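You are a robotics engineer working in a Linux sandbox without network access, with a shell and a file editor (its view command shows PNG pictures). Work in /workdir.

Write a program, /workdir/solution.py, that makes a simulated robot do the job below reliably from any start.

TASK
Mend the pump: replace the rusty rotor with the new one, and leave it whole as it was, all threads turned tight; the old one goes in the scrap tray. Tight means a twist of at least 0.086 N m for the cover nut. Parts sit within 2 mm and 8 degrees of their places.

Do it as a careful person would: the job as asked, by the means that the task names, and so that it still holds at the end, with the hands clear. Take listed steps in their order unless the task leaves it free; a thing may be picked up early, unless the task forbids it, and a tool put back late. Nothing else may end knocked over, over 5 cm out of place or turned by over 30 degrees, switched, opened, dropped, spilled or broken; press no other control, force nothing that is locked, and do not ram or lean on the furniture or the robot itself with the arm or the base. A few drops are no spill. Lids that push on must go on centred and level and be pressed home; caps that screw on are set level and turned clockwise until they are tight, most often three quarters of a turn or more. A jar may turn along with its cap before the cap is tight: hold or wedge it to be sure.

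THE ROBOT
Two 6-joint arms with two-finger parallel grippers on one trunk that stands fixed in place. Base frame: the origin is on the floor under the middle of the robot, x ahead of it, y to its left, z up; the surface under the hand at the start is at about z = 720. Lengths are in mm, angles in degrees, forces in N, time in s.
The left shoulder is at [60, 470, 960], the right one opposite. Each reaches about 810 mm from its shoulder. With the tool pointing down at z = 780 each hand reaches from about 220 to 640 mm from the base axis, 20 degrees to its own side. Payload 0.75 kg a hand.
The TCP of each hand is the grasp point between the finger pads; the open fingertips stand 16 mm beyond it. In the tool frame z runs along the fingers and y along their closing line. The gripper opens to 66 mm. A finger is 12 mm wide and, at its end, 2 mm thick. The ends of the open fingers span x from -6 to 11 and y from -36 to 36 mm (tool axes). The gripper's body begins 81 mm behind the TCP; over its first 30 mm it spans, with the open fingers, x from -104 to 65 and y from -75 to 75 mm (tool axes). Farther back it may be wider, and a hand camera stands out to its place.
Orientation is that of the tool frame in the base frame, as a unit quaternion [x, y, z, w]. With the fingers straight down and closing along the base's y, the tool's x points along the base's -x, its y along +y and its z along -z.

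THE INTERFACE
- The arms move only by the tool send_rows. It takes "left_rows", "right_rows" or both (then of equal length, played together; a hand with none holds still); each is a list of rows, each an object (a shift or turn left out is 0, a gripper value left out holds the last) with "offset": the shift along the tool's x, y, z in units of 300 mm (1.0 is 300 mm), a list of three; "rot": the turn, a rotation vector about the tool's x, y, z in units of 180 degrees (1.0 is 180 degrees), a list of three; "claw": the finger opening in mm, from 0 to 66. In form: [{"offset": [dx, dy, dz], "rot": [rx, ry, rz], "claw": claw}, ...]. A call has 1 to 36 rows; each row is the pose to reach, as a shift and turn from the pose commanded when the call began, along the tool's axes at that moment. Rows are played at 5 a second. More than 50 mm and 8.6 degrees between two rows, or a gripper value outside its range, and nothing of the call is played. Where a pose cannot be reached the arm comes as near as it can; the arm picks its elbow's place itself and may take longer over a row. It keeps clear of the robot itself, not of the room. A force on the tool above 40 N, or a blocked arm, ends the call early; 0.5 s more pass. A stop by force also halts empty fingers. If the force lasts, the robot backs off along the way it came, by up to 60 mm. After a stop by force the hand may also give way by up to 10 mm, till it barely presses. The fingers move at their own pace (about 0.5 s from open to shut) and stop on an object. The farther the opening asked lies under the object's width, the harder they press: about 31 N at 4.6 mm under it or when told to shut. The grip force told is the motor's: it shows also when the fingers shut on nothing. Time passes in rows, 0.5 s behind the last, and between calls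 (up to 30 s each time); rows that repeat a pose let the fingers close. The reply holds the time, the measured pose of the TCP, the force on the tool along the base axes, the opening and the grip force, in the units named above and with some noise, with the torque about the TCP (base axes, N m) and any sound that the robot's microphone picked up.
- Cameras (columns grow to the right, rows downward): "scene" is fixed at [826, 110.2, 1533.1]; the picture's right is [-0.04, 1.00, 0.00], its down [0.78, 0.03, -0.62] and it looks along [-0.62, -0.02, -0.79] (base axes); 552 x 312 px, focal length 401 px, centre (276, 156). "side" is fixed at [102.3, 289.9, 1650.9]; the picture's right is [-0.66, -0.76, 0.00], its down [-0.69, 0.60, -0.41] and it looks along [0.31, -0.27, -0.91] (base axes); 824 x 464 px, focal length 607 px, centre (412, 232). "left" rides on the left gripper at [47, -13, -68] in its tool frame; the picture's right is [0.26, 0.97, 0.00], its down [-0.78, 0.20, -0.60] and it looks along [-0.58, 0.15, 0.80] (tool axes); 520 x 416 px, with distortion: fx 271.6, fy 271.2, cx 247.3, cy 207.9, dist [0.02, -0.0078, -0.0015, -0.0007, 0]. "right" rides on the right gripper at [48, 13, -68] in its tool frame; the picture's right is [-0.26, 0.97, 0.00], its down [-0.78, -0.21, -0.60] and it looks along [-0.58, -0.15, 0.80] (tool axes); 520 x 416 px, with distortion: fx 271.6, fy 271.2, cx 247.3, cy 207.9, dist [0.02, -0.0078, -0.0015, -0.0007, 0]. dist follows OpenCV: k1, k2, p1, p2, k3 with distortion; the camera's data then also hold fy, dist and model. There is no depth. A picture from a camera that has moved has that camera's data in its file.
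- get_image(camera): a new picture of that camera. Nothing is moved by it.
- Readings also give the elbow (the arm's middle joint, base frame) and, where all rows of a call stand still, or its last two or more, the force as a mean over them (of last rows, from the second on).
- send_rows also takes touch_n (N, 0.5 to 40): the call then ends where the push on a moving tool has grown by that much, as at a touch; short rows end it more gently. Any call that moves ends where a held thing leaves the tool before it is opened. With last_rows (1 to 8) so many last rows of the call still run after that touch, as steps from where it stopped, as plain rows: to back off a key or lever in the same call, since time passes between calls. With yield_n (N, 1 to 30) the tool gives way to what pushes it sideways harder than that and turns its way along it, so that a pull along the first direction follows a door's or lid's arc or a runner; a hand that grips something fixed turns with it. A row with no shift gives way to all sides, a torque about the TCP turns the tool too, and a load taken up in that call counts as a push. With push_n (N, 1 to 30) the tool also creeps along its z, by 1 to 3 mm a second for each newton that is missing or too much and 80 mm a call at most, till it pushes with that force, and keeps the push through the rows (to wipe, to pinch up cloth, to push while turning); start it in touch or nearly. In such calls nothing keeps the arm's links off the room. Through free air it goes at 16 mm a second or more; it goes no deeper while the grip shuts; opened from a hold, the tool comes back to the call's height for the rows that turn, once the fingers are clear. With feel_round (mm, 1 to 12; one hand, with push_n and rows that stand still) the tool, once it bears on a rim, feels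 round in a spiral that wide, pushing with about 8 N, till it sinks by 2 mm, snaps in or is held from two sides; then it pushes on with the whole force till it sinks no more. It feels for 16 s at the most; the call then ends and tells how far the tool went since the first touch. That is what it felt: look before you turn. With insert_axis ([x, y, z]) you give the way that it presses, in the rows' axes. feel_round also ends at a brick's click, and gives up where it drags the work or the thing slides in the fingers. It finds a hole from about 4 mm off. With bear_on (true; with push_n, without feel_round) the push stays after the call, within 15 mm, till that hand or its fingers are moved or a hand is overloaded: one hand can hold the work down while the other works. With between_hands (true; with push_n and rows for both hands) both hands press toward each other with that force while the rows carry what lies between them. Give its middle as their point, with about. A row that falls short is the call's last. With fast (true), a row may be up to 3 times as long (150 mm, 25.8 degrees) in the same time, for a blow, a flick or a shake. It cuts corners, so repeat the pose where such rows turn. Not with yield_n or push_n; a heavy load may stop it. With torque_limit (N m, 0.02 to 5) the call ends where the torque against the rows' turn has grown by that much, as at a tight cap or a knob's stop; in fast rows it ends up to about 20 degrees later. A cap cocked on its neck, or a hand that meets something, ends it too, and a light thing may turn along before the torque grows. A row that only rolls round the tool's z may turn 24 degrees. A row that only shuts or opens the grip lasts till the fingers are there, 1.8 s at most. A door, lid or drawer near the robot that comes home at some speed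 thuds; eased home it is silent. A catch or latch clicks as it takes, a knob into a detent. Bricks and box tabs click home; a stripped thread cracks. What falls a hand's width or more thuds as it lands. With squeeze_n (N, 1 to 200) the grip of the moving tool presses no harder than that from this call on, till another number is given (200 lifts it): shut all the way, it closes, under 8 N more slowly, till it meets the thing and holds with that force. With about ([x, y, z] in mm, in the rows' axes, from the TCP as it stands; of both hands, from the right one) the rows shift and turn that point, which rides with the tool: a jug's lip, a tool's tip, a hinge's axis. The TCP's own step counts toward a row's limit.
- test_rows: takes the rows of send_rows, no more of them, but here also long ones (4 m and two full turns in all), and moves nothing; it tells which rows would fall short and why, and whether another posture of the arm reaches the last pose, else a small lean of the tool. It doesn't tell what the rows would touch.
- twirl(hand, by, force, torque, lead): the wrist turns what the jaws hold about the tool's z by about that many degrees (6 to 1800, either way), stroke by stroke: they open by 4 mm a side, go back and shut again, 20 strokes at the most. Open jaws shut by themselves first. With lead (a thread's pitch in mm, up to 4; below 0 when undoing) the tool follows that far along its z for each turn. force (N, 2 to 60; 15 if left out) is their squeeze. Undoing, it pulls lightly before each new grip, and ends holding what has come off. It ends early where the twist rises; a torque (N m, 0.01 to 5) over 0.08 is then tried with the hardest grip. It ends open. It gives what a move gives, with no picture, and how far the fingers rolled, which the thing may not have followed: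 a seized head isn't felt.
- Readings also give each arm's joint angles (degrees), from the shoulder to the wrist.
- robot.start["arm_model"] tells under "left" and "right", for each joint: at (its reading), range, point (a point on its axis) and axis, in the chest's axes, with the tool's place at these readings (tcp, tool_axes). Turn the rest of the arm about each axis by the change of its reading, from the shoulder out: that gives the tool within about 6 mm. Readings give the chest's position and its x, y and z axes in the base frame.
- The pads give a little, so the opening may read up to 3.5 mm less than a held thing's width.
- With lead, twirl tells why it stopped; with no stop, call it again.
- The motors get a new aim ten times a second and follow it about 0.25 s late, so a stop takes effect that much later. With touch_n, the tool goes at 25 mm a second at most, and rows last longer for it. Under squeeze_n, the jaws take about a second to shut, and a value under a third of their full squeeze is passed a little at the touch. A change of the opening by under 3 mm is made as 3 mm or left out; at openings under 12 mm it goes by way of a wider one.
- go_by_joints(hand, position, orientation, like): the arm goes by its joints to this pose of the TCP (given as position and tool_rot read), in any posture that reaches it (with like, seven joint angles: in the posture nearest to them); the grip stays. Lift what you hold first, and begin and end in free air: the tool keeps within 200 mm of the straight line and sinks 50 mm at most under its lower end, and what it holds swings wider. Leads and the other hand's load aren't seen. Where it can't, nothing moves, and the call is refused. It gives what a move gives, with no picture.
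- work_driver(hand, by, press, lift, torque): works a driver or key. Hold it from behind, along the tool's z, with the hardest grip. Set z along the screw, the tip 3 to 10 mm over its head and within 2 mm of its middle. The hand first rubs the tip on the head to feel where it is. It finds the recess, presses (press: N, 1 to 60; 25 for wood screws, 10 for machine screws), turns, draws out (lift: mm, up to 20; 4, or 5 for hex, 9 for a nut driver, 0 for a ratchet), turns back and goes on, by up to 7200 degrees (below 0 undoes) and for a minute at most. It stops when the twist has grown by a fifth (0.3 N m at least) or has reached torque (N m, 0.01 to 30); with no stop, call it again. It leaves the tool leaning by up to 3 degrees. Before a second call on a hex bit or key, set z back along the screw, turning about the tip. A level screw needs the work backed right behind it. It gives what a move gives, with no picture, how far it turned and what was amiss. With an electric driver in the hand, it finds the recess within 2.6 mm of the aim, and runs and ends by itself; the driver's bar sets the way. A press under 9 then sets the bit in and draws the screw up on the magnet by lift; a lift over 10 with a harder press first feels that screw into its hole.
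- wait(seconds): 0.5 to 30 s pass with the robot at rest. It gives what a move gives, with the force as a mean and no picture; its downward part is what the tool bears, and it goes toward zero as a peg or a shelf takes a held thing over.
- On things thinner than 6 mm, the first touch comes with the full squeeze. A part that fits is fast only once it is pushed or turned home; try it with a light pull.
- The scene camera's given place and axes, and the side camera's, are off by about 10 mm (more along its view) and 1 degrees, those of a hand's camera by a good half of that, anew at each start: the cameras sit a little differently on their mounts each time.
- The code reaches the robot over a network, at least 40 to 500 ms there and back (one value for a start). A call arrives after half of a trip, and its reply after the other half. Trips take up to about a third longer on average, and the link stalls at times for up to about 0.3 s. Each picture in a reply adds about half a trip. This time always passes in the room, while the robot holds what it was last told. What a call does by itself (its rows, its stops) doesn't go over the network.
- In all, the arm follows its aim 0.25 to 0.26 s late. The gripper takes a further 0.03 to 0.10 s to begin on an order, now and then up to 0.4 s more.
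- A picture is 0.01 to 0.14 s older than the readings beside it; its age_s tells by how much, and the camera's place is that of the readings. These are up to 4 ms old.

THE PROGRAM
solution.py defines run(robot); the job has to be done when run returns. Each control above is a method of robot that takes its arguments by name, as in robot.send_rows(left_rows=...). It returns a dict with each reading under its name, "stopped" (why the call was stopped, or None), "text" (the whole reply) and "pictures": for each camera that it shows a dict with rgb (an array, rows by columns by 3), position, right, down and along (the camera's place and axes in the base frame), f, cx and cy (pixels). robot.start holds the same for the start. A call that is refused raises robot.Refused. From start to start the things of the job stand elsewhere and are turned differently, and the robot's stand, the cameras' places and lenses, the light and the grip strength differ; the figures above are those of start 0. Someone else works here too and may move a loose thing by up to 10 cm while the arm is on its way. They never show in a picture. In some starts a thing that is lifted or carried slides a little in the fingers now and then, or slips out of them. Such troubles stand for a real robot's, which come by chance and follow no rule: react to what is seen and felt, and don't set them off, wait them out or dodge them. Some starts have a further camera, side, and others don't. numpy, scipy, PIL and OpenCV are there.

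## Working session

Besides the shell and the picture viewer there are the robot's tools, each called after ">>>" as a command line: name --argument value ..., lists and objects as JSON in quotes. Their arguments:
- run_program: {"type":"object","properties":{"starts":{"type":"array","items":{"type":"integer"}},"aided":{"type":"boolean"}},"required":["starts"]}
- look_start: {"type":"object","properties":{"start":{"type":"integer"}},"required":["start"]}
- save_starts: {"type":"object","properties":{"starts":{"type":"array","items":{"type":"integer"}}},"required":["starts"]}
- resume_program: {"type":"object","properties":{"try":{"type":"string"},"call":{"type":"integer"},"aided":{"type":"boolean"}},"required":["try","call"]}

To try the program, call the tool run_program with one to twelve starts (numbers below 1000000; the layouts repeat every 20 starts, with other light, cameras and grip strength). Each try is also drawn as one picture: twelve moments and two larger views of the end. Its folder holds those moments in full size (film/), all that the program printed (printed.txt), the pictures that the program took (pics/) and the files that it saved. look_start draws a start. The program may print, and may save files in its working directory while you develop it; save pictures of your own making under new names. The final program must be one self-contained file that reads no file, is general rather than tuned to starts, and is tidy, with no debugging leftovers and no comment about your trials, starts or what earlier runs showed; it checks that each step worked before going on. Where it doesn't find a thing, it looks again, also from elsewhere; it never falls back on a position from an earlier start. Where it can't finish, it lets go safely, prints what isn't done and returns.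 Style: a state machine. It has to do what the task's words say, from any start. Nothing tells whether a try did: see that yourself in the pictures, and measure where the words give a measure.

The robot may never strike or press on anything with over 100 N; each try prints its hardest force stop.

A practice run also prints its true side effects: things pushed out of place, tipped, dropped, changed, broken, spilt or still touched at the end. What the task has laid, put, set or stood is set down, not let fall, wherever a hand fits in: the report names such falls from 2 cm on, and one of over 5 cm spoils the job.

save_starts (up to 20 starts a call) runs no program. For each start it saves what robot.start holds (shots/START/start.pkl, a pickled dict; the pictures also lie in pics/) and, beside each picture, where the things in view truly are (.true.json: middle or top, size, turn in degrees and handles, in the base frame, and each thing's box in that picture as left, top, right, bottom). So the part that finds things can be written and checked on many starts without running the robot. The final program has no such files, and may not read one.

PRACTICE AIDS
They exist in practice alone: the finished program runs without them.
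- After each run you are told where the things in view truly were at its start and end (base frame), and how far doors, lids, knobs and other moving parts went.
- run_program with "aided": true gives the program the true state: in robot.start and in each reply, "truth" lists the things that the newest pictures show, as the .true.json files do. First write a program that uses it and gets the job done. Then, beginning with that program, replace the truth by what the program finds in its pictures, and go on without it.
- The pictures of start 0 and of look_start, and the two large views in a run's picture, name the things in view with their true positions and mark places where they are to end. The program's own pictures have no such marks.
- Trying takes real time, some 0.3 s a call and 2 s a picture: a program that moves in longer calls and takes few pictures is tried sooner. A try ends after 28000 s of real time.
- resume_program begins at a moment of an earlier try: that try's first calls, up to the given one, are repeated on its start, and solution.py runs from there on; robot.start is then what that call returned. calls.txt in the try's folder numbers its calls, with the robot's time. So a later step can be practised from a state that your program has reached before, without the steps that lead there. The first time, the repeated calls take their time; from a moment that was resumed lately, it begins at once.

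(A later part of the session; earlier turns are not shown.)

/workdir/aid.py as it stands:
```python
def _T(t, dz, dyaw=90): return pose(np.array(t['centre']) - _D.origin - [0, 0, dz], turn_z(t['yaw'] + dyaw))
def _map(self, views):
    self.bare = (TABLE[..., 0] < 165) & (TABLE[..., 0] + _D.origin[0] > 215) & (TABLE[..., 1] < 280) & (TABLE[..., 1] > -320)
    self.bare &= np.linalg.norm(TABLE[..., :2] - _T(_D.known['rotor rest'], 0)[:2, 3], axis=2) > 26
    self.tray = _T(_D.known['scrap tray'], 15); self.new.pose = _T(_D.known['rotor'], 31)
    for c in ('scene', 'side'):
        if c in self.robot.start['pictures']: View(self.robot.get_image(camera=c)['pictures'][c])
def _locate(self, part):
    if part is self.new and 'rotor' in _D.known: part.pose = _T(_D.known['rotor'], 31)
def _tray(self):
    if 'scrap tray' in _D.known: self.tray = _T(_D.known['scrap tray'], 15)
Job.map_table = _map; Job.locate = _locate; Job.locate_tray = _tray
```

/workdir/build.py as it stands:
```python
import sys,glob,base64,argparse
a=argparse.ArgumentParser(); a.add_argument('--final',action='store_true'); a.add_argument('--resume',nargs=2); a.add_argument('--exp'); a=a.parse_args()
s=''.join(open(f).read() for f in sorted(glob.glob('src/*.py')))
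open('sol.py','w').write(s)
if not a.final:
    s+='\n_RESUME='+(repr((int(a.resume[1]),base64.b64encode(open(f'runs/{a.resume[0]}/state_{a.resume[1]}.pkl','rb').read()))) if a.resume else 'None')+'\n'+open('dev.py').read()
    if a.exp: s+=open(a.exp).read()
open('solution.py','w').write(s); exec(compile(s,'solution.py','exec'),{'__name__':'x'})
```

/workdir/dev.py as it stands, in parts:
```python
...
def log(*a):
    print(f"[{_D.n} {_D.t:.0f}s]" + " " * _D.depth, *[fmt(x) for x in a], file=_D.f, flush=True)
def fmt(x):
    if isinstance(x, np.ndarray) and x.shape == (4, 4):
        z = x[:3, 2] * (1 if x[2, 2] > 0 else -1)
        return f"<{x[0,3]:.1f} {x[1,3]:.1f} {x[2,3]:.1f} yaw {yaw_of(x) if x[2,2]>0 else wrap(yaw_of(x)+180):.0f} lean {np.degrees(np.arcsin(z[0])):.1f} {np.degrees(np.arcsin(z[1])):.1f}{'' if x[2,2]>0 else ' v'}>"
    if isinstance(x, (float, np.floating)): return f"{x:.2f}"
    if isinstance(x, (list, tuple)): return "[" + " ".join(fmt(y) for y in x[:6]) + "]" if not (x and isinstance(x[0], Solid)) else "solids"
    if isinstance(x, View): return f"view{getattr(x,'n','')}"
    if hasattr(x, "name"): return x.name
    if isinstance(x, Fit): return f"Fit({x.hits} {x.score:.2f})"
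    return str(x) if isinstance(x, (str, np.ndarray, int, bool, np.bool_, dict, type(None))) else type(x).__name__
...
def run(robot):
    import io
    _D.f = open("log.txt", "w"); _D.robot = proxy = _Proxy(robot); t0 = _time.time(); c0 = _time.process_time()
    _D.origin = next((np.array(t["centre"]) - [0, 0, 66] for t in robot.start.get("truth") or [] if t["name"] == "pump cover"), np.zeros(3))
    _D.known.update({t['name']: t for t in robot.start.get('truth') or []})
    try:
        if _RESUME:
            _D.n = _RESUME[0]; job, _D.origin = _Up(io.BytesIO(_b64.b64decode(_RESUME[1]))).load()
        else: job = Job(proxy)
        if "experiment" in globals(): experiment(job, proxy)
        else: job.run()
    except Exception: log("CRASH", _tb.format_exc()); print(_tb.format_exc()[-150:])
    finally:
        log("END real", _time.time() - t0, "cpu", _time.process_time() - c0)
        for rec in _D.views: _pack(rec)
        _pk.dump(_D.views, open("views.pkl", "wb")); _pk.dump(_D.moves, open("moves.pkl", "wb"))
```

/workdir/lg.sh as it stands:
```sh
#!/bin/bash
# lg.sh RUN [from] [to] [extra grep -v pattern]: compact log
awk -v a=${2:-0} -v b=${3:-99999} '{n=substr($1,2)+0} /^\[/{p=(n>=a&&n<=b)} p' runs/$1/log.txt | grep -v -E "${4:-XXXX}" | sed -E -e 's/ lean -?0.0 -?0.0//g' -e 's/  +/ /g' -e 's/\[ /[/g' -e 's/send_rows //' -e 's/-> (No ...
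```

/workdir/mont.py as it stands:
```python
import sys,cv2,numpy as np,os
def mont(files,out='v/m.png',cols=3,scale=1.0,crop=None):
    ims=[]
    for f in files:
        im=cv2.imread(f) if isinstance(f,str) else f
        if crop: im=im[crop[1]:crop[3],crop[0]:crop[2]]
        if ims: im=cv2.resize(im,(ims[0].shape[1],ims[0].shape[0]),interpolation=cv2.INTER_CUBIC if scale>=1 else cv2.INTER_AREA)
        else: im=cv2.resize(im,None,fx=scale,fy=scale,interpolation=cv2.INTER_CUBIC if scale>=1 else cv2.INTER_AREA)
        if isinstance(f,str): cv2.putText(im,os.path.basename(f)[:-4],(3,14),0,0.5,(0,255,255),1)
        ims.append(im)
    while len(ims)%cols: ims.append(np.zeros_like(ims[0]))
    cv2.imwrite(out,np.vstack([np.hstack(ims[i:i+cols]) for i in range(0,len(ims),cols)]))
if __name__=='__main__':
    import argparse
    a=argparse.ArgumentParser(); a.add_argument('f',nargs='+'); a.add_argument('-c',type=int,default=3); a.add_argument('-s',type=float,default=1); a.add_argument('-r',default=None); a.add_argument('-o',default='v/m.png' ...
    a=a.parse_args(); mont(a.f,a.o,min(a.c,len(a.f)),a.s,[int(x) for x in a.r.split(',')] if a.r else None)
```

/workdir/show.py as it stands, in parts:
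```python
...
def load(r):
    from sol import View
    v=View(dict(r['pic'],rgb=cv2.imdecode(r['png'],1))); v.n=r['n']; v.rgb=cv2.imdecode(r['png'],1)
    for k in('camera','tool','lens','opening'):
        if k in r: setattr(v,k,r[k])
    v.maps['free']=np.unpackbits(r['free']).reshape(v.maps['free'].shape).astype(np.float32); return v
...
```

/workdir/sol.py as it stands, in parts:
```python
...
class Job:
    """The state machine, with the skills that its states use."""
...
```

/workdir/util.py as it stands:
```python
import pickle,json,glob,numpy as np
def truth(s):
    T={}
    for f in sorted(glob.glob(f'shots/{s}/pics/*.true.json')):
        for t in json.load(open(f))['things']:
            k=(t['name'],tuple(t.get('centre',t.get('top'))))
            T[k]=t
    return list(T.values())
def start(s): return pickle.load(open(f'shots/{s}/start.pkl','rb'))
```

View /workdir/v/m.png

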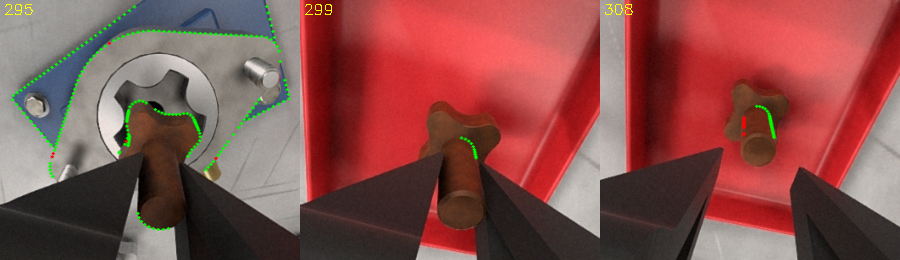

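```bash
cd /workdir && python3 - <<'E'
s=open('dev.py').read()
s=s.replace("""        else: job = Job(proxy)
""","""            fresh = Job(proxy)
            for a, b in zip(job.parts, fresh.parts): a.__dict__.update({k: v for k, v in b.__dict__.items() if k in ("solids", "grasps", "corners", "depth", "width") or k not in a.__dict__})
            for k, v in fresh.__dict__.items(): job.__dict__.setdefault(k, v)
        else: job = Job(proxy)
""")
s=s.replace("""    if isinstance(x, (float, np.floating)):""","""    if isinstance(x, np.ndarray) and x.ndim > 1: return f"array{x.shape}"
    if isinstance(x, (float, np.floating)):""")
open('dev.py','w').write(s)
E
python3 build.py --resume 014_start0 278 --exp aid.py
```

```text
(no output)
```

>>> resume_program --try "014_start0" --call 278 --aided true

```text
start 0: the program ran to its end; ended at 1060 s after 372 calls; force stops 0; side effects: none; picture: runs/016_start0/film.png
truly, at the start (base frame, mm): rotor middle [467.0, -18.0, 751.0], turned -99.0 degrees; pump cover middle [370.0, 70.0, 786.0], turned -90.0 degrees; cover nut middle [370.0, 118.0, 788.0], turned -90.0 degrees; cover nut middle [370.0, 22.0, 788.0], turned -90.0 degrees; rusty rotor middle [370.0, 70.0, 781.0], turned -90.0 degrees; scrap top [410.0, 240.0, 724.0], turned -90.0 degrees; kitchen roll middle [620.0, 270.0, 835.0], turned 90.0 degrees; rotor rest middle [440.0, -100.0, 731.0], turned -90.0 degrees; scrap tray middle [410.0, 240.0, 735.0], turned -90.0 degrees; leaflet middle [634.0, -12.0, 853.0], turned -90.0 degrees
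truly, at the end (base frame, mm): outer rotor ring middle [370.0, 73.0, 767.0], turned -88.0 degrees; rotor middle [370.0, 70.0, 781.0], turned -89.0 degrees; pump cover middle [371.0, 70.0, 786.0], turned -90.0 degrees; cover nut middle [370.0, 118.0, 788.0], turned 161.0 degrees; cover nut middle [370.0, 22.0, 788.0], turned 164.0 degrees; rusty rotor middle [412.0, 243.0, 755.0], turned -47.0 degrees; scrap top [410.0, 240.0, 724.0], turned -90.0 degrees; folded blue shorts middle [329.0, -412.0, 744.0], turned -89.0 degrees; folded blue shorts middle [333.0, -408.0, 728.0], turned -91.0 degrees; scrap tray middle [410.0, 240.0, 735.0], turned -90.0 degrees; kitchen roll middle [620.0, 270.0, 835.0], turned 90.0 degrees; rotor rest middle [440.0, -100.0, 731.0], turned -90.0 degrees
```

```bash
cd /workdir; grep -E "STATE|TROUBLE|END" runs/016_start0/log.txt | cut -c1-100; W=150 ./lg.sh 016_start0 308 420 "\] +\. | fit \[|sight |travel|relax|best_|sight_held|correct"
```

```text
[278 0s] === STATE scrap_old_rotor
[308 484s] === STATE fit_new_rotor
[350 546s] === STATE put_cover_on
[406 632s] === STATE put_nuts_on
[527 838s] === STATE put_nuts_on
[648 1054s] === STATE put_nuts_on
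[648 1054s] === STATE finish
[650 1060s] END real 827.67 cpu 9.45
[308 484s] TRUTH rusty rotor [42. 173. 35.] y-47.0 t0
[308 484s] posefit [view308] 114 0.68 <42.4 173.2 4.3 yaw 44 lean 0.2 -0.4> [0.19 -0.72 0.3 0.41 0.2 -1.01]
[308 484s] set_down left <42.0 174.0 4.0 yaw 45> -> None
[308 484s] scrap_old_rotor -> fit_new_rotor
[308 484s] === STATE fit_new_rotor
[308 484s] plan new rotor [[<0.0 0.0 30.0 yaw 0> 0] [<0.0 0.0 30.0 yaw 90> 0] [<0.0 0.0 30.0 yaw 180> 0] [<0.0 0.0 30.0 yaw -90> 0]] -> [right <-0.2 -
[309 488s] move left <-69.0 331.0 290.0 yaw 0 v> 20 66 at <-69.1 331.3 286.6 yaw 0 lean 0.2 -0.2 v> press -0.61
[309 488s] park left -> None
[310 494s] move right <-0.2 -0.4 122.6 yaw 60 lean -5.0 -8.6 v> 20 66 at <1.1 -0.6 120.7 yaw 60 lean -4.8 -8.3 v> press -0.93
[311 494s] posefit [view311] 14 0.14 <-0.1 3.2 54.0 yaw -38> [-0.06 -0.04 -0.01 0.01 0. -2.48]
[311 494s] posefit [view311] 17 0.17 <0.0 3.5 54.1 yaw -27> [0.03 0.31 0.06 -0. 0. -0.45]
[311 494s] posefit [view311] 25 0.25 <-0.0 3.0 54.0 yaw -13> [-0.02 -0.24 -0.05 -0. -0. 4.71]
[311 494s] posefit [view311] 83 0.83 <-0.1 2.9 54.0 yaw 1> [-0.12 -0.28 -0.03 0.01 0. 9.69]
[311 494s] posefit [view311] 84 0.84 <-0.1 2.9 54.0 yaw 1> [-0.11 -0.29 -0.03 0.02 0.01 0.8 ]
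[311 494s] posefit [view311] 83 0.83 <-0.1 2.9 54.0 yaw 1> [-0.11 -0.29 -0.03 0.02 0.02 -8.1 ]
[311 494s] posefit [view311] 28 0.28 <-0.0 3.1 54.0 yaw 16> [-0.04 -0.07 -0.05 -0.02 0.02 -2.32]
[311 494s] posefit [view311] 12 0.12 <-0.1 3.2 54.0 yaw 28> [-0.09 0.04 -0.02 -0. -0. 0.85]
[312 497s] move right <96.7 -88.3 106.2 yaw 51 lean -6.3 -7.8 v> 20 27.20 at <95.5 -87.2 112.0 yaw 51 lean -6.3 -8.2 v> press -2.42
[313 497s] posefit [view313] 135 0.61 <97.1 -88.3 -0.1 yaw -11 lean -0.1 0.0> [0.08 -0.34 -0.13 -0.03 -0.13 -2.1 ]
[314 500s] move right <96.7 -88.6 86.1 yaw 49 lean -6.7 -7.5 v> 3 at <94.9 -90.5 81.4 yaw 49 lean -6.3 -7.1 v> press -0.18
[315 500s] posefit [view315] 125 0.59 <96.7 -88.3 0.1 yaw -9 lean -0.1 -0.0> [-0.33 0.06 0.21 0.03 0.05 2.46]
[316 503s] move right <96.4 -88.6 52.7 yaw 51 lean -6.3 -7.8 v> 3 at <95.4 -90.0 49.9 yaw 51 lean -5.8 -7.4 v> press -0.40
[317 503s] posefit [view317] 101 0.50 <97.1 -88.2 -0.2 yaw -9 lean -0.3 0.4> [0.39 0.04 -0.27 -0.38 -0.21 -0.07]
[317 503s] reach_for right new rotor <-0.2 -0.4 52.6 yaw 60 lean -5.0 -8.6 v> [4 4 0.70 0.50 0.50 8] -> None
[321 509s] settle right <96.6 -88.2 52.4 yaw 51 lean -6.5 -7.4 v> 0.70 1.50 at <96.5 -89.0 53.6 yaw 51 lean -6.5 -7.4 v> press 0.25
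[323 511s] grip right new rotor <-0.2 -0.4 52.6 yaw 60 lean -5.0 -8.6 v> -> None
[324 513s] move right <95.7 -90.2 73.7 yaw 51 lean -6.2 -7.1 v> 3 at <96.4 -89.6 75.2 yaw 51 lean -6.3 -7.2 v> press -3.17
[325 513s] TRUTH rotor [97. -89. 53.] y-99.0 t0
[325 513s] posefit [view325] 96 0.73 <97.5 -88.4 22.3 yaw -8 lean -1.2 -0.8> [0.69 -0.21 -1.12 -0.1 -1.38 -0.56]
[325 513s] take right new rotor <-0.2 -0.4 52.6 yaw 60 lean -5.0 -8.6 v> -> None
[326 516s] move right <96.4 -89.6 119.0 yaw 51 lean -6.3 -7.2 v> 12 None at <97.0 -88.9 120.2 yaw 51 lean -6.4 -7.2 v> press -3.39
[327 519s] move right <-2.4 -4.8 119.0 yaw 61 lean -4.0 -7.1 v> 12 None at <-2.3 -6.1 114.6 yaw 60 lean -3.9 -6.7 v> press -0.35
[328 520s] move right <0.1 -0.5 115.0 yaw 61 lean -4.0 -7.1 v> 12 None at <0.5 -1.4 111.0 yaw 60 lean -3.9 -6.7 v> press -0.60
[329 520s] TRUTH rotor [1. -1. 89.] y-90.0 t2
[329 520s] posefit [view329] 88 0.68 <-0.3 -1.7 59.1 yaw 1 lean -0.2 -0.0> [0.47 0.06 -1.24 0.19 -0.43 0.36]
[330 522s] move right <0.8 0.3 101.8 yaw 61 lean -3.6 -6.8 v> 2 at <0.5 -0.5 97.3 yaw 61 lean -3.8 -6.5 v> press -0.12
[331 522s] TRUTH rotor [1. -1. 75.] y-89.0 t2
[331 522s] posefit [view331] 82 0.64 <-0.3 -1.3 45.7 yaw 0 lean -0.2 0.1> [-0.06 0.03 -0.2 0.06 -0.25 0.7 ]
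[333 525s] settle right <0.8 0.5 98.1 yaw 62 lean -3.5 -6.7 v> 0.50 2 at <1.2 0.7 98.0 yaw 62 lean -3.6 -7.0 v> press -1.58
[346 540s] lower right <0.8 0.5 77.6 yaw 62 lean -3.5 -6.7 v> -> False at <0.3 1.0 78.1 yaw 62 lean -3.4 -6.5 v> press 1.95
[346 540s] insert right <0.0 0.0 30.0 yaw 1> 14 2.50 2.50 -> None
[349 546s] move right <0.1 0.0 117.3 yaw 62 lean -3.2 -6.3 v> 4 at <0.4 0.0 115.3 yaw 62 lean -3.1 -6.1 v> press -0.86
[349 546s] let_go right -> None
[350 546s] TRUTH outer rotor ring [0. 3. 47.] y-88.0 t0; rotor [0. 0. 61.] y-88.0 t0
[350 546s] fit_new_rotor -> put_cover_on
[350 546s] === STATE put_cover_on
[350 546s] plan cover [[<0.0 0.0 54.0 yaw 0> 0]] -> [left <1.2 -2.0 26.6 yaw -60 v> <0.0 0.0 54.0 yaw 0>]
[351 552s] move right <-69.0 -469.0 290.0 yaw 0 v> 20 66 at <-68.6 -467.4 284.6 yaw 0 lean 0.8 0.5 v> press -1.34
[351 552s] park right -> None
[352 557s] move left <1.2 -2.0 125.6 yaw -60 v> 20 66 at <0.7 0.1 125.1 yaw -60 lean 0.0 0.1 v> press 0.37
[354 560s] move left <-82.9 -125.9 119.2 yaw -60 lean 0.4 -0.3 v> 20 None at <-81.6 -125.5 117.1 yaw -60 lean 0.6 -0.5 v> press -0.51
[355 562s] move left <-82.9 -125.9 66.0 yaw -60 lean 0.4 -0.3 v> 20 41.30 at <-81.4 -125.3 63.6 yaw -60 lean 0.4 -0.7 v> press -0.69
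[356 562s] posefit [view356] 176 0.97 <-84.5 -123.9 -1.7 yaw -0 lean 0.2 -0.5> [-0.25 -0.12 -0.1 0.2 -0.2 -0.12]
[357 564s] move left <-83.3 -126.1 45.9 yaw -60 lean 0.2 -0.5 v> 3 at <-81.8 -123.6 44.4 yaw -60 lean 0.4 -0.8 v> press -0.03
[358 564s] posefit [view358] 158 0.92 <-84.0 -123.7 -1.9 yaw -0 lean 0.1 -0.3> [0.44 0.2 -0.19 -0.2 -0.04 -0. ]
[359 567s] move left <-82.8 -125.8 24.7 yaw -60 lean 0.1 -0.3 v> 3 at <-82.7 -122.8 22.0 yaw -60 lean 0.3 -0.9 v> press -0.17
[360 567s] posefit [view360] 139 0.86 <-84.1 -123.4 -2.1 yaw -0 lean 0.0 -0.1> [-0.02 0.23 -0.23 -0.21 -0.07 -0.13]
[360 567s] reach_for left cover <1.2 -2.0 26.6 yaw -60 v> [4 4 0.70 0.50 0.50 8] -> None
[366 575s] settle left <-82.9 -125.5 24.5 yaw -60 lean 0.0 -0.1 v> 0.70 1.50 at <-82.8 -125.2 24.0 yaw -60 lean -0.2 0.4 v> press -1.49
[368 577s] grip left cover <1.2 -2.0 26.6 yaw -60 v> -> None
[369 580s] move left <-81.9 -123.5 42.7 yaw -60 lean -0.3 0.2 v> 3 at <-81.8 -123.1 41.2 yaw -60 lean -0.3 0.1 v> press -3.01
[370 580s] TRUTH pump cover [-82. -124. 31.] y-91.0 t0
[370 580s] posefit [view370] 43 0.29 <-83.5 -123.3 18.1 yaw -1 lean -0.7 1.1> [-0.51 0.21 -1.7 0.07 -1.39 0.12]
[370 580s] take left cover <1.2 -2.0 26.6 yaw -60 v> -> None
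[371 582s] move left <-81.8 -123.1 128.5 yaw -60 lean -0.3 0.1 v> 12 None at <-81.5 -122.3 126.7 yaw -60 lean -0.3 -0.2 v> press -3.14
[372 586s] move left <2.1 0.0 134.9 yaw -60 lean -0.3 0.3 v> 12 None at <1.7 1.0 132.5 yaw -60 v> press -2.67
[373 586s] TRUTH pump cover [2. 1. 121.] y-90.0 t0
[373 586s] posefit [view373] 47 0.32 <-0.2 0.8 109.4 yaw -0 lean -0.4 1.0> [-0.53 0.07 -1.8 -0. -1.44 0.46]
[374 588s] move left <2.1 0.0 122.9 yaw -60 lean -0.3 0.3 v> 2 at <1.4 2.6 120.0 yaw -60 lean -0.1 -0.1 v> press -0.06
[375 588s] TRUTH pump cover [2. 2. 108.] y-91.0 t0
[375 588s] posefit [view375] 44 0.30 <-0.7 2.3 97.2 yaw 0 lean -0.5 0.9> [-0.25 -0.06 -2.03 -0.02 -1.44 0.08]
[377 591s] settle left <2.1 0.0 119.4 yaw -60 lean -0.3 0.3 v> 0.50 2 at <1.9 0.4 117.9 yaw -60 lean -0.2 -0.1 v> press -2.63
[381 596s] lower left <2.1 0.0 74.9 yaw -60 lean -0.3 0.3 v> at <3.0 0.2 115.6 yaw -60 lean -0.2 0.3 v> press 0.65
[382 599s] wiggle left 1.00 1.00 at <2.6 0.3 115.5 yaw -60 lean -0.2 0.1 v> press 0.65
[385 603s] lower left <2.1 0.0 74.9 yaw -60 lean -0.3 0.3 v> at <2.8 0.1 115.3 yaw -60 lean -0.3 0.2 v> press 1.42
[386 607s] wiggle left 1.60 1.60 at <-1.8 2.0 101.8 yaw -60 lean 0.7 -1.0 v> press 0.04
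[391 612s] lower left <2.1 0.0 74.9 yaw -60 lean -0.3 0.3 v> at <0.9 -0.1 96.7 yaw -60 lean 0.4 -0.3 v> press 0.63
[392 616s] wiggle left 2.20 2.20 at <0.4 0.5 87.7 yaw -61 lean 0.6 -0.5 v> press -0.29
[402 627s] lower left <2.1 0.0 74.9 yaw -60 lean -0.3 0.3 v> at <1.1 -0.3 77.7 yaw -60 lean -0.1 0.1 v> press 1.00
[402 627s] insert left <0.0 0.0 54.0 yaw 0> 38 2.50 1.00 -> None
[405 632s] move left <0.7 -0.7 105.7 yaw -60 lean -0.2 0.3 v> 4 at <1.6 -0.3 105.9 yaw -60 lean -0.3 0.2 v> press -2.44
[405 632s] let_go left -> None
[406 632s] TRUTH rotor [0. 0. 61.] y-89.0 t0; pump cover [1. 0. 66.] y-90.0 t0
[406 632s] posefit [view406] 129 0.91 <0.4 -0.1 53.9 yaw -0> [0.44 -0.12 -0.12 0.01 -0.02 -0.19]
[406 632s] put_cover_on -> put_nuts_on
[406 632s] === STATE put_nuts_on
[406 632s] plan nut [[<0.0 48.1 69.5 yaw 0> 0] [<0.0 48.1 69.5 yaw 60> 0] [<0.0 48.1 69.5 yaw 120> 0] [<0.0 48.1 69.5 yaw 180> 0] [<0.0 48.1 69.5 yaw 
[407 633s] move left <1.5 -0.3 119.1 yaw -60 lean -0.3 0.2 v> 20 None at <1.4 1.0 119.0 yaw -60 lean -0.3 0.2 v> press -2.21
[408 636s] move left <-92.8 47.7 119.1 yaw -29 lean 0.0 -0.1 v> 20 None at <-93.2 50.4 117.2 yaw -29 lean 0.2 -0.4 v> press -1.67
[409 637s] move left <-92.8 47.7 54.5 yaw -29 lean 0.0 -0.1 v> 20 26.20 at <-92.7 49.8 56.2 yaw -29 lean -0.1 -0.1 v> press 0.44
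[410 637s] posefit [view410] 150 0.69 <-94.5 48.3 -0.3 yaw 91 lean 0.0 -0.1> [-0.99 0.14 -0.12 -0. 0.02 0.13]
[411 640s] move left <-93.8 47.9 34.4 yaw -29 lean 0.0 -0.1 v> 3 at <-92.7 47.3 35.4 yaw -29 lean -0.1 -0.1 v> press 0.04
[412 640s] posefit [view412] 143 0.66 <-94.4 48.3 -0.4 yaw 92 lean 0.0 -0.1> [0.13 0.01 -0.13 0.05 0. 1.09]
[413 643s] move left <-93.7 47.9 18.4 yaw -28 lean 0.0 -0.1 v> 3 at <-94.1 48.3 19.6 yaw -28 lean 0.1 -0.2 v> press 0.19
[414 643s] posefit [view414] 152 0.70 <-94.2 48.3 -0.5 yaw 92 lean 0.1 -0.2> [0.23 -0.03 -0.16 0.04 0.03 0.5 ]
[414 643s] reach_for left nut <-0.4 -0.7 18.8 yaw -120 v> [4 4 0.70 0.50 0.50 8] -> None
[415 644s] settle left <-93.4 47.9 18.3 yaw -28 lean 0.1 -0.2 v> 0.70 0.90 at <-93.5 47.5 17.9 yaw -28 lean 0.1 -0.2 v> press 0.07
[417 647s] grip left nut <-0.4 -0.7 18.8 yaw -120 v> -> None
[418 649s] move left <-93.6 47.5 38.0 yaw -28 lean 0.1 -0.2 v> 3 at <-95.0 49.9 34.6 yaw -28 lean 0.4 -0.8 v> press -2.06
[419 649s] TRUTH cover nut [-96. 51. 22.] y34.0 t1
[419 649s] posefit [view419] 51 0.56 <-95.8 50.8 15.9 yaw 92 lean -0.3 -0.5> [0.17 -0.18 0.16 -0.1 -0.66 -0.08]
[419 649s] take left nut <-0.4 -0.7 18.8 yaw -120 v> -> None
[420 651s] move left <-95.0 49.9 104.9 yaw -28 lean 0.4 -0.8 v> 12 None at <-95.2 49.6 102.6 yaw -28 lean 0.6 -1.1 v> press -2.09
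```

View /workdir/runs/016_start0/film.png

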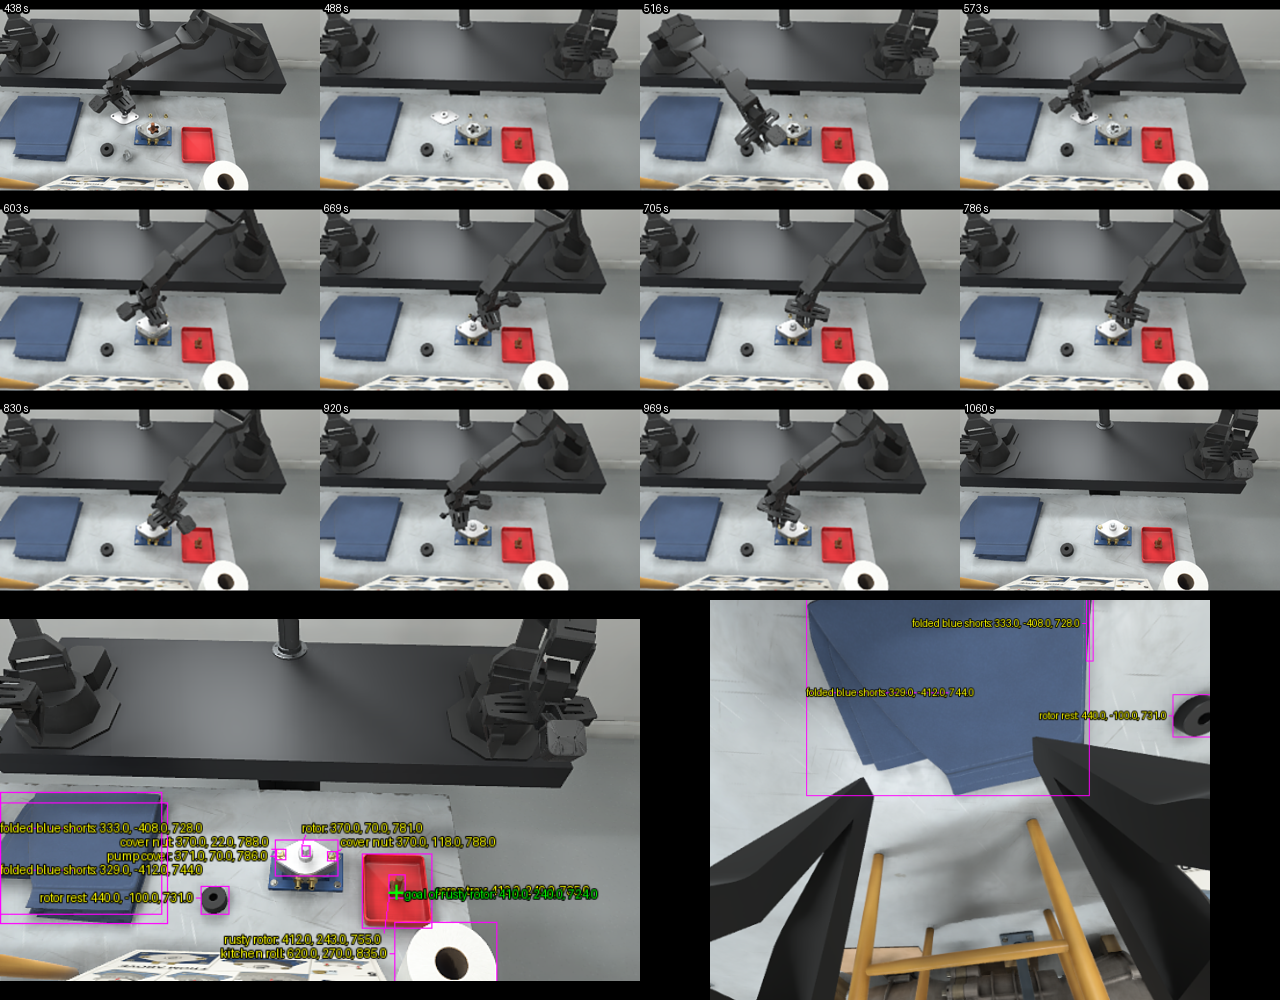

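```bash
cd /workdir && python3 show.py 016_start0 360 370 375 329 -c 2; W=140 ./lg.sh 016_start0 421 527 "\] +\. left \[.* w 2| fit \[|sight |travel|relax|best_|sight_held|correct|regrip|sight_nut|grip left|roll left 2" | awk '!/\] \. left \[/ || /^\[5(1|2)/' | cut -c1-130
```

```text
[421 653s] roll left 87.65 at <-94.5 48.0 104.8 yaw 59 lean 0.4 -0.8 v> press -1.93
[422 656s] move left <-0.3 49.3 110.7 yaw 110 lean -0.3 0.7 v> 12 None at <0.2 49.5 110.9 yaw 110 lean -0.5 0.7 v> press 0.08
[423 656s] TRUTH cover nut [2. 48. 98.] y171.0 t0
[423 656s] posefit [view423] 70 0.77 <1.4 48.0 91.8 yaw -130 lean -0.2 -0.0> [0.1 -0.06 -0.21 -0.01 -0.06 -0.58]
[424 659s] move left <-0.3 49.4 98.4 yaw 109 lean -0.4 0.7 v> 2 at <-0.4 50.3 98.3 yaw 109 lean -0.2 0.6 v> press -0.02
[425 659s] TRUTH cover nut [0. 49. 86.] y171.0 t0
[425 659s] posefit [view425] 68 0.75 <-0.1 49.1 80.1 yaw -129 lean 0.2 -0.2> [0.12 -0.05 -0.27 -0.02 -0.01 -0.35]
[430 665s] settle left <-0.4 49.5 94.7 yaw 109 lean -0.4 0.7 v> 0.50 2 at <-0.1 49.1 94.0 yaw 109 lean -0.5 0.8 v> press -1.01
[440 676s] lower left <-0.4 49.5 83.7 yaw 109 lean -0.4 0.7 v> at <-0.1 50.1 86.8 yaw 109 lean -0.4 0.8 v> press 1.51
[440 676s] insert left <0.0 48.1 69.5 yaw -130> 4.50 2.20 0 -> None
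[442 686s] . left {'torque_limit': 0.08} [368.2, 115.0, 804.7] F [1.6, -4.0, 8.3] T [0.05, 0.08, 0.04] w 12.20 31.20
[442 686s] roll left -303.50 15 torque_limit=0.08 at <-1.7 48.7 86.0 yaw 166 lean -0.3 0.9 v> press 0.01
[445 693s] roll left 300.57 at <-1.1 49.4 86.4 yaw 106 lean -0.2 0.9 v> press -1.00
[446 693s] TRUTH cover nut [0. 48. 74.] y-134.0 t0
[446 693s] posefit [view446] 148 0.69 <-0.3 48.2 68.5 yaw -74> [-0.27 0.08 0.68 -0. -0.01 -0.57]
[447 694s] settle left <-0.5 48.9 87.3 yaw 106 v> 0.70 0.90 at <-0.5 49.0 87.5 yaw 106 lean -0.2 0.9 v> press -0.92
[449 697s] grip left nut <-0.8 0.0 18.8 yaw -180 v> -> None
[451 705s] . left {'torque_limit': 0.08} [368.9, 115.0, 804.8] F [1.3, -3.7, 4.7] T [-0.04, 0.02, 0.06] w 11.90 31.10
[451 705s] roll left -300.58 15 torque_limit=0.08 at <-1.1 48.3 86.1 yaw 166 lean -0.4 1.0 v> press 0.04
[455 712s] TRUTH cover nut [0. 48. 73.] y-74.0 t0
[455 712s] posefit [view455] 150 0.70 <-0.3 48.1 67.5 yaw -14> [-0.25 0.01 0.44 0. -0.01 0.31]
[462 720s] settle left <-0.5 48.9 86.3 yaw 106 v> 0.70 0.90 at <0.1 49.6 87.2 yaw 106 lean 0.0 0.2 v> press 0.09
[464 722s] grip left nut <-0.4 0.7 18.8 yaw 120 v> -> None
[466 730s] . left {'torque_limit': 0.08} [368.7, 115.0, 805.2] F [0.4, -1.4, 4.9] T [-0.1, -0.05, 0.06] w 12.20 30.80
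[466 730s] roll left -300.82 15 torque_limit=0.08 at <-1.3 48.1 86.7 yaw 166 lean 0.2 0.5 v> press 0.02
[470 736s] TRUTH cover nut [0. 48. 72.] y-14.0 t0
[470 736s] posefit [view470] 149 0.69 <-0.2 48.0 66.7 yaw 46> [-0.19 -0.08 0.1 0. -0.01 0.47]
[474 741s] settle left <-0.4 48.8 85.5 yaw 106 v> 0.70 0.90 at <-0.1 48.4 85.8 yaw 106 lean -0.1 0.2 v> press 0.11
[476 744s] grip left nut <0.4 0.7 18.8 yaw 60 v> -> None
[478 750s] . left {'torque_limit': 0.08} [369.4, 114.8, 803.4] F [0.3, -2.1, -0.1] T [-0.03, -0.01, -0.02] w 11.90 31.20
[478 750s] roll left -300.59 15 torque_limit=0.08 at <-0.5 48.0 84.9 yaw 165 lean -0.0 0.4 v> press -0.78
[481 756s] roll left 300.05 at <-0.1 47.9 84.6 yaw 105 lean -0.2 0.5 v> press -0.99
[482 756s] TRUTH cover nut [0. 48. 71.] y45.0 t0
[482 756s] posefit [view482] 151 0.70 <-0.2 48.0 65.8 yaw 106> [-0.16 -0.09 -0.04 0. -0.01 0.04]
[486 761s] settle left <-0.4 48.8 84.6 yaw 106 v> 0.70 0.90 at <-0.8 49.3 84.4 yaw 106 lean 0.2 -0.2 v> press -0.31
[488 763s] grip left nut <0.8 0.0 18.8 yaw 0 v> -> None
[490 770s] . left {'torque_limit': 0.08} [368.6, 115.0, 802.6] F [-1.1, -1.9, 0.2] T [-0.01, -0.07, 0.0] w 12.20 31.50
[490 770s] roll left -300.50 15 torque_limit=0.08 at <-1.7 48.0 84.1 yaw 165 lean 0.3 -0.0 v> press -0.79
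[493 776s] roll left 300.07 at <-1.5 48.2 84.2 yaw 105 lean 0.3 0.1 v> press -0.99
[494 776s] TRUTH cover nut [0. 48. 70.] y105.0 t0
[494 776s] posefit [view494] 158 0.73 <-0.1 48.0 64.7 yaw 165> [-0.12 -0.14 -0.22 0.01 -0. 0.36]
[495 778s] settle left <-0.3 48.7 83.5 yaw 105 v> 0.70 0.90 at <0.1 48.9 84.3 yaw 106 lean 0.2 0.2 v> press -0.66
[497 780s] grip left nut <0.4 -0.7 18.8 yaw -60 v> -> None
[499 786s] . left {'torque_limit': 0.08} [369.2, 115.0, 801.9] F [-1.7, 0.1, 0.0] T [-0.13, -0.21, 0.02] w 11.90 31.10
[499 786s] roll left -300.01 15 torque_limit=0.08 at <-1.0 48.0 83.4 yaw 166 lean 0.2 0.4 v> press -0.72
[502 793s] roll left 300.05 at <-1.1 48.6 83.3 yaw 106 lean 0.3 0.4 v> press -1.00
[503 793s] TRUTH cover nut [0. 48. 69.] y166.0 t0
[503 793s] posefit [view503] 155 0.72 <-0.1 48.0 63.7 yaw -134> [-0.13 -0.14 -0.24 0. -0. 0.3 ]
[505 795s] settle left <-0.4 48.7 82.5 yaw 106 v> 0.70 0.90 at <-0.5 48.4 83.3 yaw 106 lean 0.2 0.4 v> press 0.09
[507 798s] grip left nut <-0.4 -0.7 18.8 yaw -120 v> -> None
[509 808s] . left {'torque_limit': 0.08} [369.8, 114.0, 801.7] F [-0.1, -1.0, -1.5] T [-0.26, -0.18, 0.05] w 11.90 30.90
[509 808s] roll left -170 5 torque_limit=0.08 at <0.1 47.0 83.3 yaw -64 lean 0.2 0.9 v> press -0.76
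[510 814s] . left {'torque_limit': 0.08} [369.3, 114.8, 801.1] F [1.2, -3.8, -0.7] T [0.03, 0.18, 0.06] w 11.90 31.10
[510 814s] roll left -130.60 5 torque_limit=0.08 at <-0.5 47.8 82.7 yaw 166 lean 0.2 0.6 v> press -0.79
[511 815s] . left [369.3, 114.7, 801.2] F [1.8, -1.7, 0.3] T [0.22, 0.1, 0.02] w 11.90 31.10
[512 816s] . left [369.7, 115.4, 800.7] F [2.2, -3.3, -0.3] T [0.1, -0.01, -0.05] w 24.10 0.00
[513 820s] . left [369.5, 115.6, 801.8] F [0.0, -0.6, -0.9] T [0.02, 0.02, -0.02] w 24.10 0.00
[513 820s] roll left 300.17 at <-0.3 48.6 83.4 yaw 106 lean 0.3 0.5 v> press -0.97
[514 820s] TRUTH cover nut [0. 48. 68.] y-134.0 t0
[514 820s] posefit [view514] 148 0.69 <-0.1 48.0 62.7 yaw -74> [-0.12 -0.14 -0.28 0. -0. -0.11]
[515 822s] . left [369.8, 115.3, 800.8] F [-1.4, 2.4, 1.3] T [0.03, 0.02, 0.02] w 24.10 0.10
[516 823s] . left [369.8, 115.3, 800.5] F [-2.2, 1.6, 1.5] T [0.08, 0.12, 0.04] w 24.10 0.10
[516 823s] settle left <-0.3 48.7 81.5 yaw 106 v> 0.70 0.90 at <0.0 48.2 82.2 yaw 106 lean 0.2 0.5 v> press 0.15
[517 824s] . left [370.1, 116.0, 800.7] F [-0.1, -0.5, -0.4] T [0.06, 0.01, 0.01] w 24.10 0.10
[518 825s] . left [369.6, 116.0, 800.6] F [-1.1, -0.6, -0.2] T [0.07, -0.02, -0.04] w 12.20 31.30
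[518 825s] grip left nut <-0.8 0.0 18.8 yaw -180 v> -> None
[519 826s] . left [369.7, 116.0, 800.6] F [1.8, -2.1, 1.4] T [0.06, 0.11, 0.04] w 12.20 31.20
[520 830s] . left {'torque_limit': 0.08} [370.7, 115.5, 800.7] F [1.3, -0.6, 0.2] T [0.02, 0.14, -0.17] w 12.20 31.00
[520 830s] SAYS stopped in row 15 (left hand): the torque grew by the amount asked; the commanded pose is now the measured one
[520 830s] roll left -170 5 torque_limit=0.08 -> False at <1.0 48.4 82.4 yaw 43 lean 0.3 0.8 v> press 0.27
[521 831s] . left [370.6, 115.4, 800.8] F [0.5, 0.1, -8.9] T [0.08, -0.12, -0.14] w 12.20 30.80
[522 832s] . left [370.5, 115.3, 800.8] F [-1.6, -0.4, -9.2] T [-0.1, -0.14, 0.11] w 12.20 31.00
[522 832s] roll left -3 3 at <0.8 48.2 82.5 yaw 41 lean 0.3 0.9 v> press -1.03
[523 833s] . left [370.4, 115.2, 800.9] F [-0.7, -2.1, -10.9] T [0.02, -0.01, 0.24] w 12.20 31.40
[523 833s] roll left -3 3 at <0.7 48.0 82.6 yaw 39 lean 0.3 0.9 v> press -1.02
[523 833s] tighten left -> True
[523 833s] screw_down left nut -> None
[524 834s] . left [370.4, 115.1, 800.9] F [1.0, -3.5, -7.2] T [0.16, 0.1, 0.01] w 12.20 31.70
[525 836s] . left [371.0, 114.7, 801.4] F [1.3, -1.9, -1.4] T [0.08, 0.11, 0.02] w 26.20 0.10
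[526 838s] . left [375.3, 111.7, 833.2] F [-0.7, 1.1, -3.1] T [-0.04, -0.1, -0.01] w 26.20 0.10
[526 838s] move left <1.3 47.6 106.0 yaw 40 lean 0.2 1.0 v> 4 at <5.2 44.5 115.0 yaw 40 lean -0.6 2.1 v> press -1.29
[526 838s] let_go left -> None
[527 838s] TRUTH cover nut [0. 48. 68.] y161.0 t0
[527 838s] posefit [view527] 143 0.67 <-0.0 47.9 62.5 yaw -140> [-0.04 -0.2 -0.52 0.01 -0. 0.7 ]
[527 838s] put_nuts_on -> put_nuts_on
[527 838s] === STATE put_nuts_on
[527 838s] plan nut [[<0.0 -48.1 69.5 yaw 0> 0] [<0.0 -48.1 69.5 yaw 60> 0] [<0.0 -48.1 69.5 yaw 120> 0] [<0.0 -48.1 69.5 yaw 180>
```

View /workdir/v/m.png

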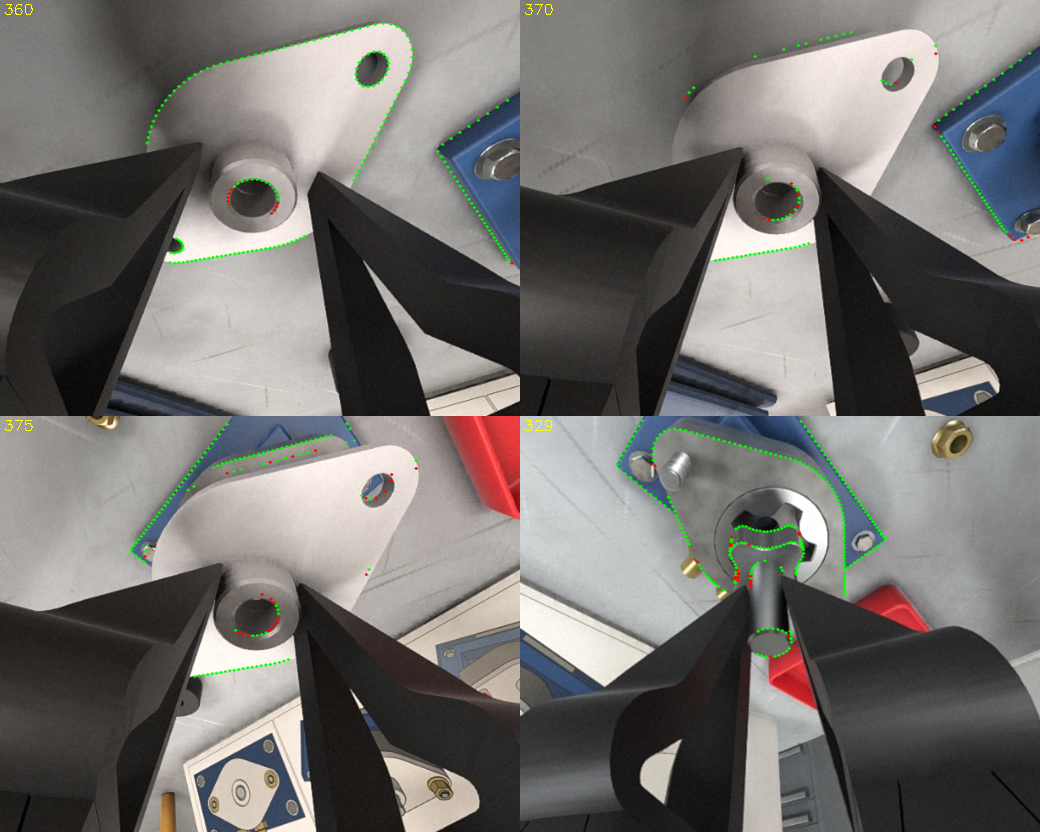

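```bash
cd /workdir && cat > t27.py <<'E'
import pickle,numpy as np,sys
np.set_printoptions(precision=2,suppress=True,linewidth=200)
M=[m for r in sys.argv[1:] for m in pickle.load(open(f'runs/{r}/moves.pkl','rb'))]
for m in M:
    J=m['J']*np.array([1e-3*180/np.pi]*3+[1]*3)[:,None]; m['tau']=-J.T@np.r_[m['F'],m['T']]
    m['sd']=np.sqrt((J**2).T@np.array([.5]*3+[.02]*3)**2)
M=[m for m in M if m['known']]
for arm in('left','right'):
  A=[m for m in M if m['arm']==arm]
  if not A: continue
  q=np.array([m['q'] for m in A]); d=np.array([m['cmd']-m['q'] for m in A]); tau=np.array([m['tau'] for m in A]); mv=np.array([m['q']-m['before'] for m in A])
  s=lambda a:np.sin(np.radians(a))
  G=np.c_[s(q[:,1]+11.2),s(q[:,1]+q[:,2]),s(q[:,1]+q[:,2]+q[:,4])]
  print(arm,len(A),'noise',np.mean([m['sd'] for m in A],0))
  for j in range(6):
    X=np.c_[tau[:,j],np.ones(len(A)),G if j in(1,2,4) else G[:,:0]]
    c=np.linalg.lstsq(X,d[:,j],rcond=None)[0]; r=d[:,j]-X@c
    up=mv[:,j]>0.25; dn=mv[:,j]<-0.25
    print(j,'coef',c,'res %.3f'%r.std(),'| tau moving+ %.2f±%.2f moving- %.2f±%.2f'%(tau[up,j].mean(),tau[up,j].std(),tau[dn,j].mean(),tau[dn,j].std()),'| d + %.2f±%.2f - %.2f±%.2f'%(d[up,j].mean(),d[up,j].std(),d[dn,j].mean(),d[dn,j].std()))
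E
python3 t27.py 016_start0
```

```text
left 270 noise [0.25 0.26 0.22 0.09 0.1  0.02]
0 coef [0.24 0.03] res 0.121 | tau moving+ 0.23±0.15 moving- -0.09±0.28 | d + 0.17±0.09 - -0.10±0.09
1 coef [ 0.26  1.57 -0.49 -2.7  -3.94] res 0.662 | tau moving+ 0.22±0.77 moving- -0.75±2.04 | d + -0.32±0.24 - -2.48±0.78
2 coef [ 0.1  -0.36  0.22 -0.16 -7.32] res 0.282 | tau moving+ 0.85±1.01 moving- -1.05±0.92 | d + -0.35±0.44 - -0.62±0.39
3 coef [0.48 0.01] res 0.132 | tau moving+ -0.05±0.13 moving- -0.02±0.16 | d + -0.00±0.21 - 0.01±0.11
4 coef [ 0.24 -0.14 -0.2   0.26  8.26] res 0.312 | tau moving+ -0.20±0.86 moving- -0.05±0.96 | d + 0.08±0.31 - -0.01±0.42
5 coef [3.44 0.07] res 0.207 | tau moving+ 0.02±0.03 moving- -0.03±0.04 | d + 0.21±0.22 - -0.16±0.31
right 34 noise [0.3  0.31 0.2  0.1  0.1  0.02]
0 coef [0.25 0.01] res 0.153 | tau moving+ -0.09±0.26 moving- -0.18±0.02 | d + 0.16±0.04 - -0.36±0.21
1 coef [  0.19  -5.98   2.18   4.48 -12.83] res 0.839 | tau moving+ 1.40±4.51 moving- 2.19±5.34 | d + -0.41±0.76 - -1.61±1.89
2 coef [ 0.05 -6.04  0.13  5.97 -0.59] res 0.545 | tau moving+ 3.33±2.69 moving- -0.09±2.61 | d + -0.34±0.42 - 0.04±0.73
3 coef [ 0.48 -0.04] res 0.167 | tau moving+ 0.06±0.10 moving- -0.15±0.08 | d + -0.04±0.14 - -0.03±0.10
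4 coef [ 0.09 -1.39 -0.57  1.65  1.12] res 0.385 | tau moving+ -0.37±1.45 moving- 0.35±1.46 | d + -0.28±0.31 - -0.02±0.44
5 coef [ 2.27 -0.01] res 0.175 | tau moving+ -0.00±0.02 moving- 0.00±0.02 | d + -0.05±0.29 - -0.14±0.13
```

```bash
cd /workdir && cat > t28.py <<'E'
import re,sys,numpy as np
from util import truth
for run in sys.argv[1:]:
    s=int(run.split('start')[1])%20; T=truth(s); 
    o=np.array([t for t in (T if isinstance(T,list) else [x for v in T.values() for x in (v if isinstance(v,list) else [v])]) if t['name']=='pump cover'][0]['centre'])
    z={}; out={}; w=0
    for l in open(f'runs/{run}/log.txt'):
        m=re.search(r' w (\S+) (\S+)$',l)
        if m: w=float(m[1]) if float(m[2])>10 else 0
        m=re.search(r'\] +(\w+) (left|right) .* at <(\S+) (\S+) (\S+) .*press (\S+)',l)
        if not m: continue
        x,y,zz,p=map(float,m.groups()[2:]); dz=zz-z.get(m[2],zz); z[m[2]]=zz
        r=np.hypot(x+o[0]-60,y+o[1]-(470 if m[2]=='left' else -470))
        if m[1]=='correct' and abs(dz)>1.5: out.setdefault((m[2][0],'up' if dz>0 else 'dn',int(round(r/25)*25),'held%d'%w if w else ''),[]).append(p)
    print(run,'; '.join(f"{' '.join(map(str,k))} {np.mean(v):.2f}±{np.std(v):.2f}({len(v)})" for k,v in sorted(out.items()) if len(v)>1 or k[1]=='up'))
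E
python3 t28.py 014_start{0,4,12,19} 016_start0
```

```text
014_start0 l dn 550  0.01±0.14(2); l up 475 held11 -2.15±0.04(2); l up 500  -2.39±0.00(1); l up 500 held12 -2.76±0.12(5); l up 500 held26 -2.77±0.13(7); l up 550  -1.88±0.65(4); l up 550 held12 -2.56±0.00(1)
014_start4 l dn 475  -0.59±0.50(2); l dn 550  0.02±0.12(4); l up 475  -1.57±0.00(1); l up 475 held12 -2.22±0.09(2); l up 525  -2.33±0.00(1); l up 525 held13 -2.71±0.07(5); l up 550  -1.76±0.54(3); l up 575 held12 -2.53±0.00(1); r up 550  -2.77±0.00(1); r up 550 held27 -2.88±0.16(7)
014_start12 
014_start19 l dn 575  -0.15±0.19(14); l up 500 held12 -2.35±0.00(1); l up 575  -2.23±0.71(10)
016_start0 l dn 475  -0.02±0.07(2); l dn 475 held12 0.15±0.01(2); l dn 500 held27 -0.24±0.14(6); l dn 550  -0.44±0.41(5); l dn 550 held12 0.07±0.14(3); l dn 575  -1.02±1.50(2); l up 500  -2.48±0.00(1); l up 500 held12 -2.75±0.04(5); l up 550  -1.53±1.19(2); l up 575  -2.50±0.32(2); r dn 625 held13 -0.75±0.35(2); r up 600  -2.75±0.00(1); r up 625  -1.86±0.00(1)
```

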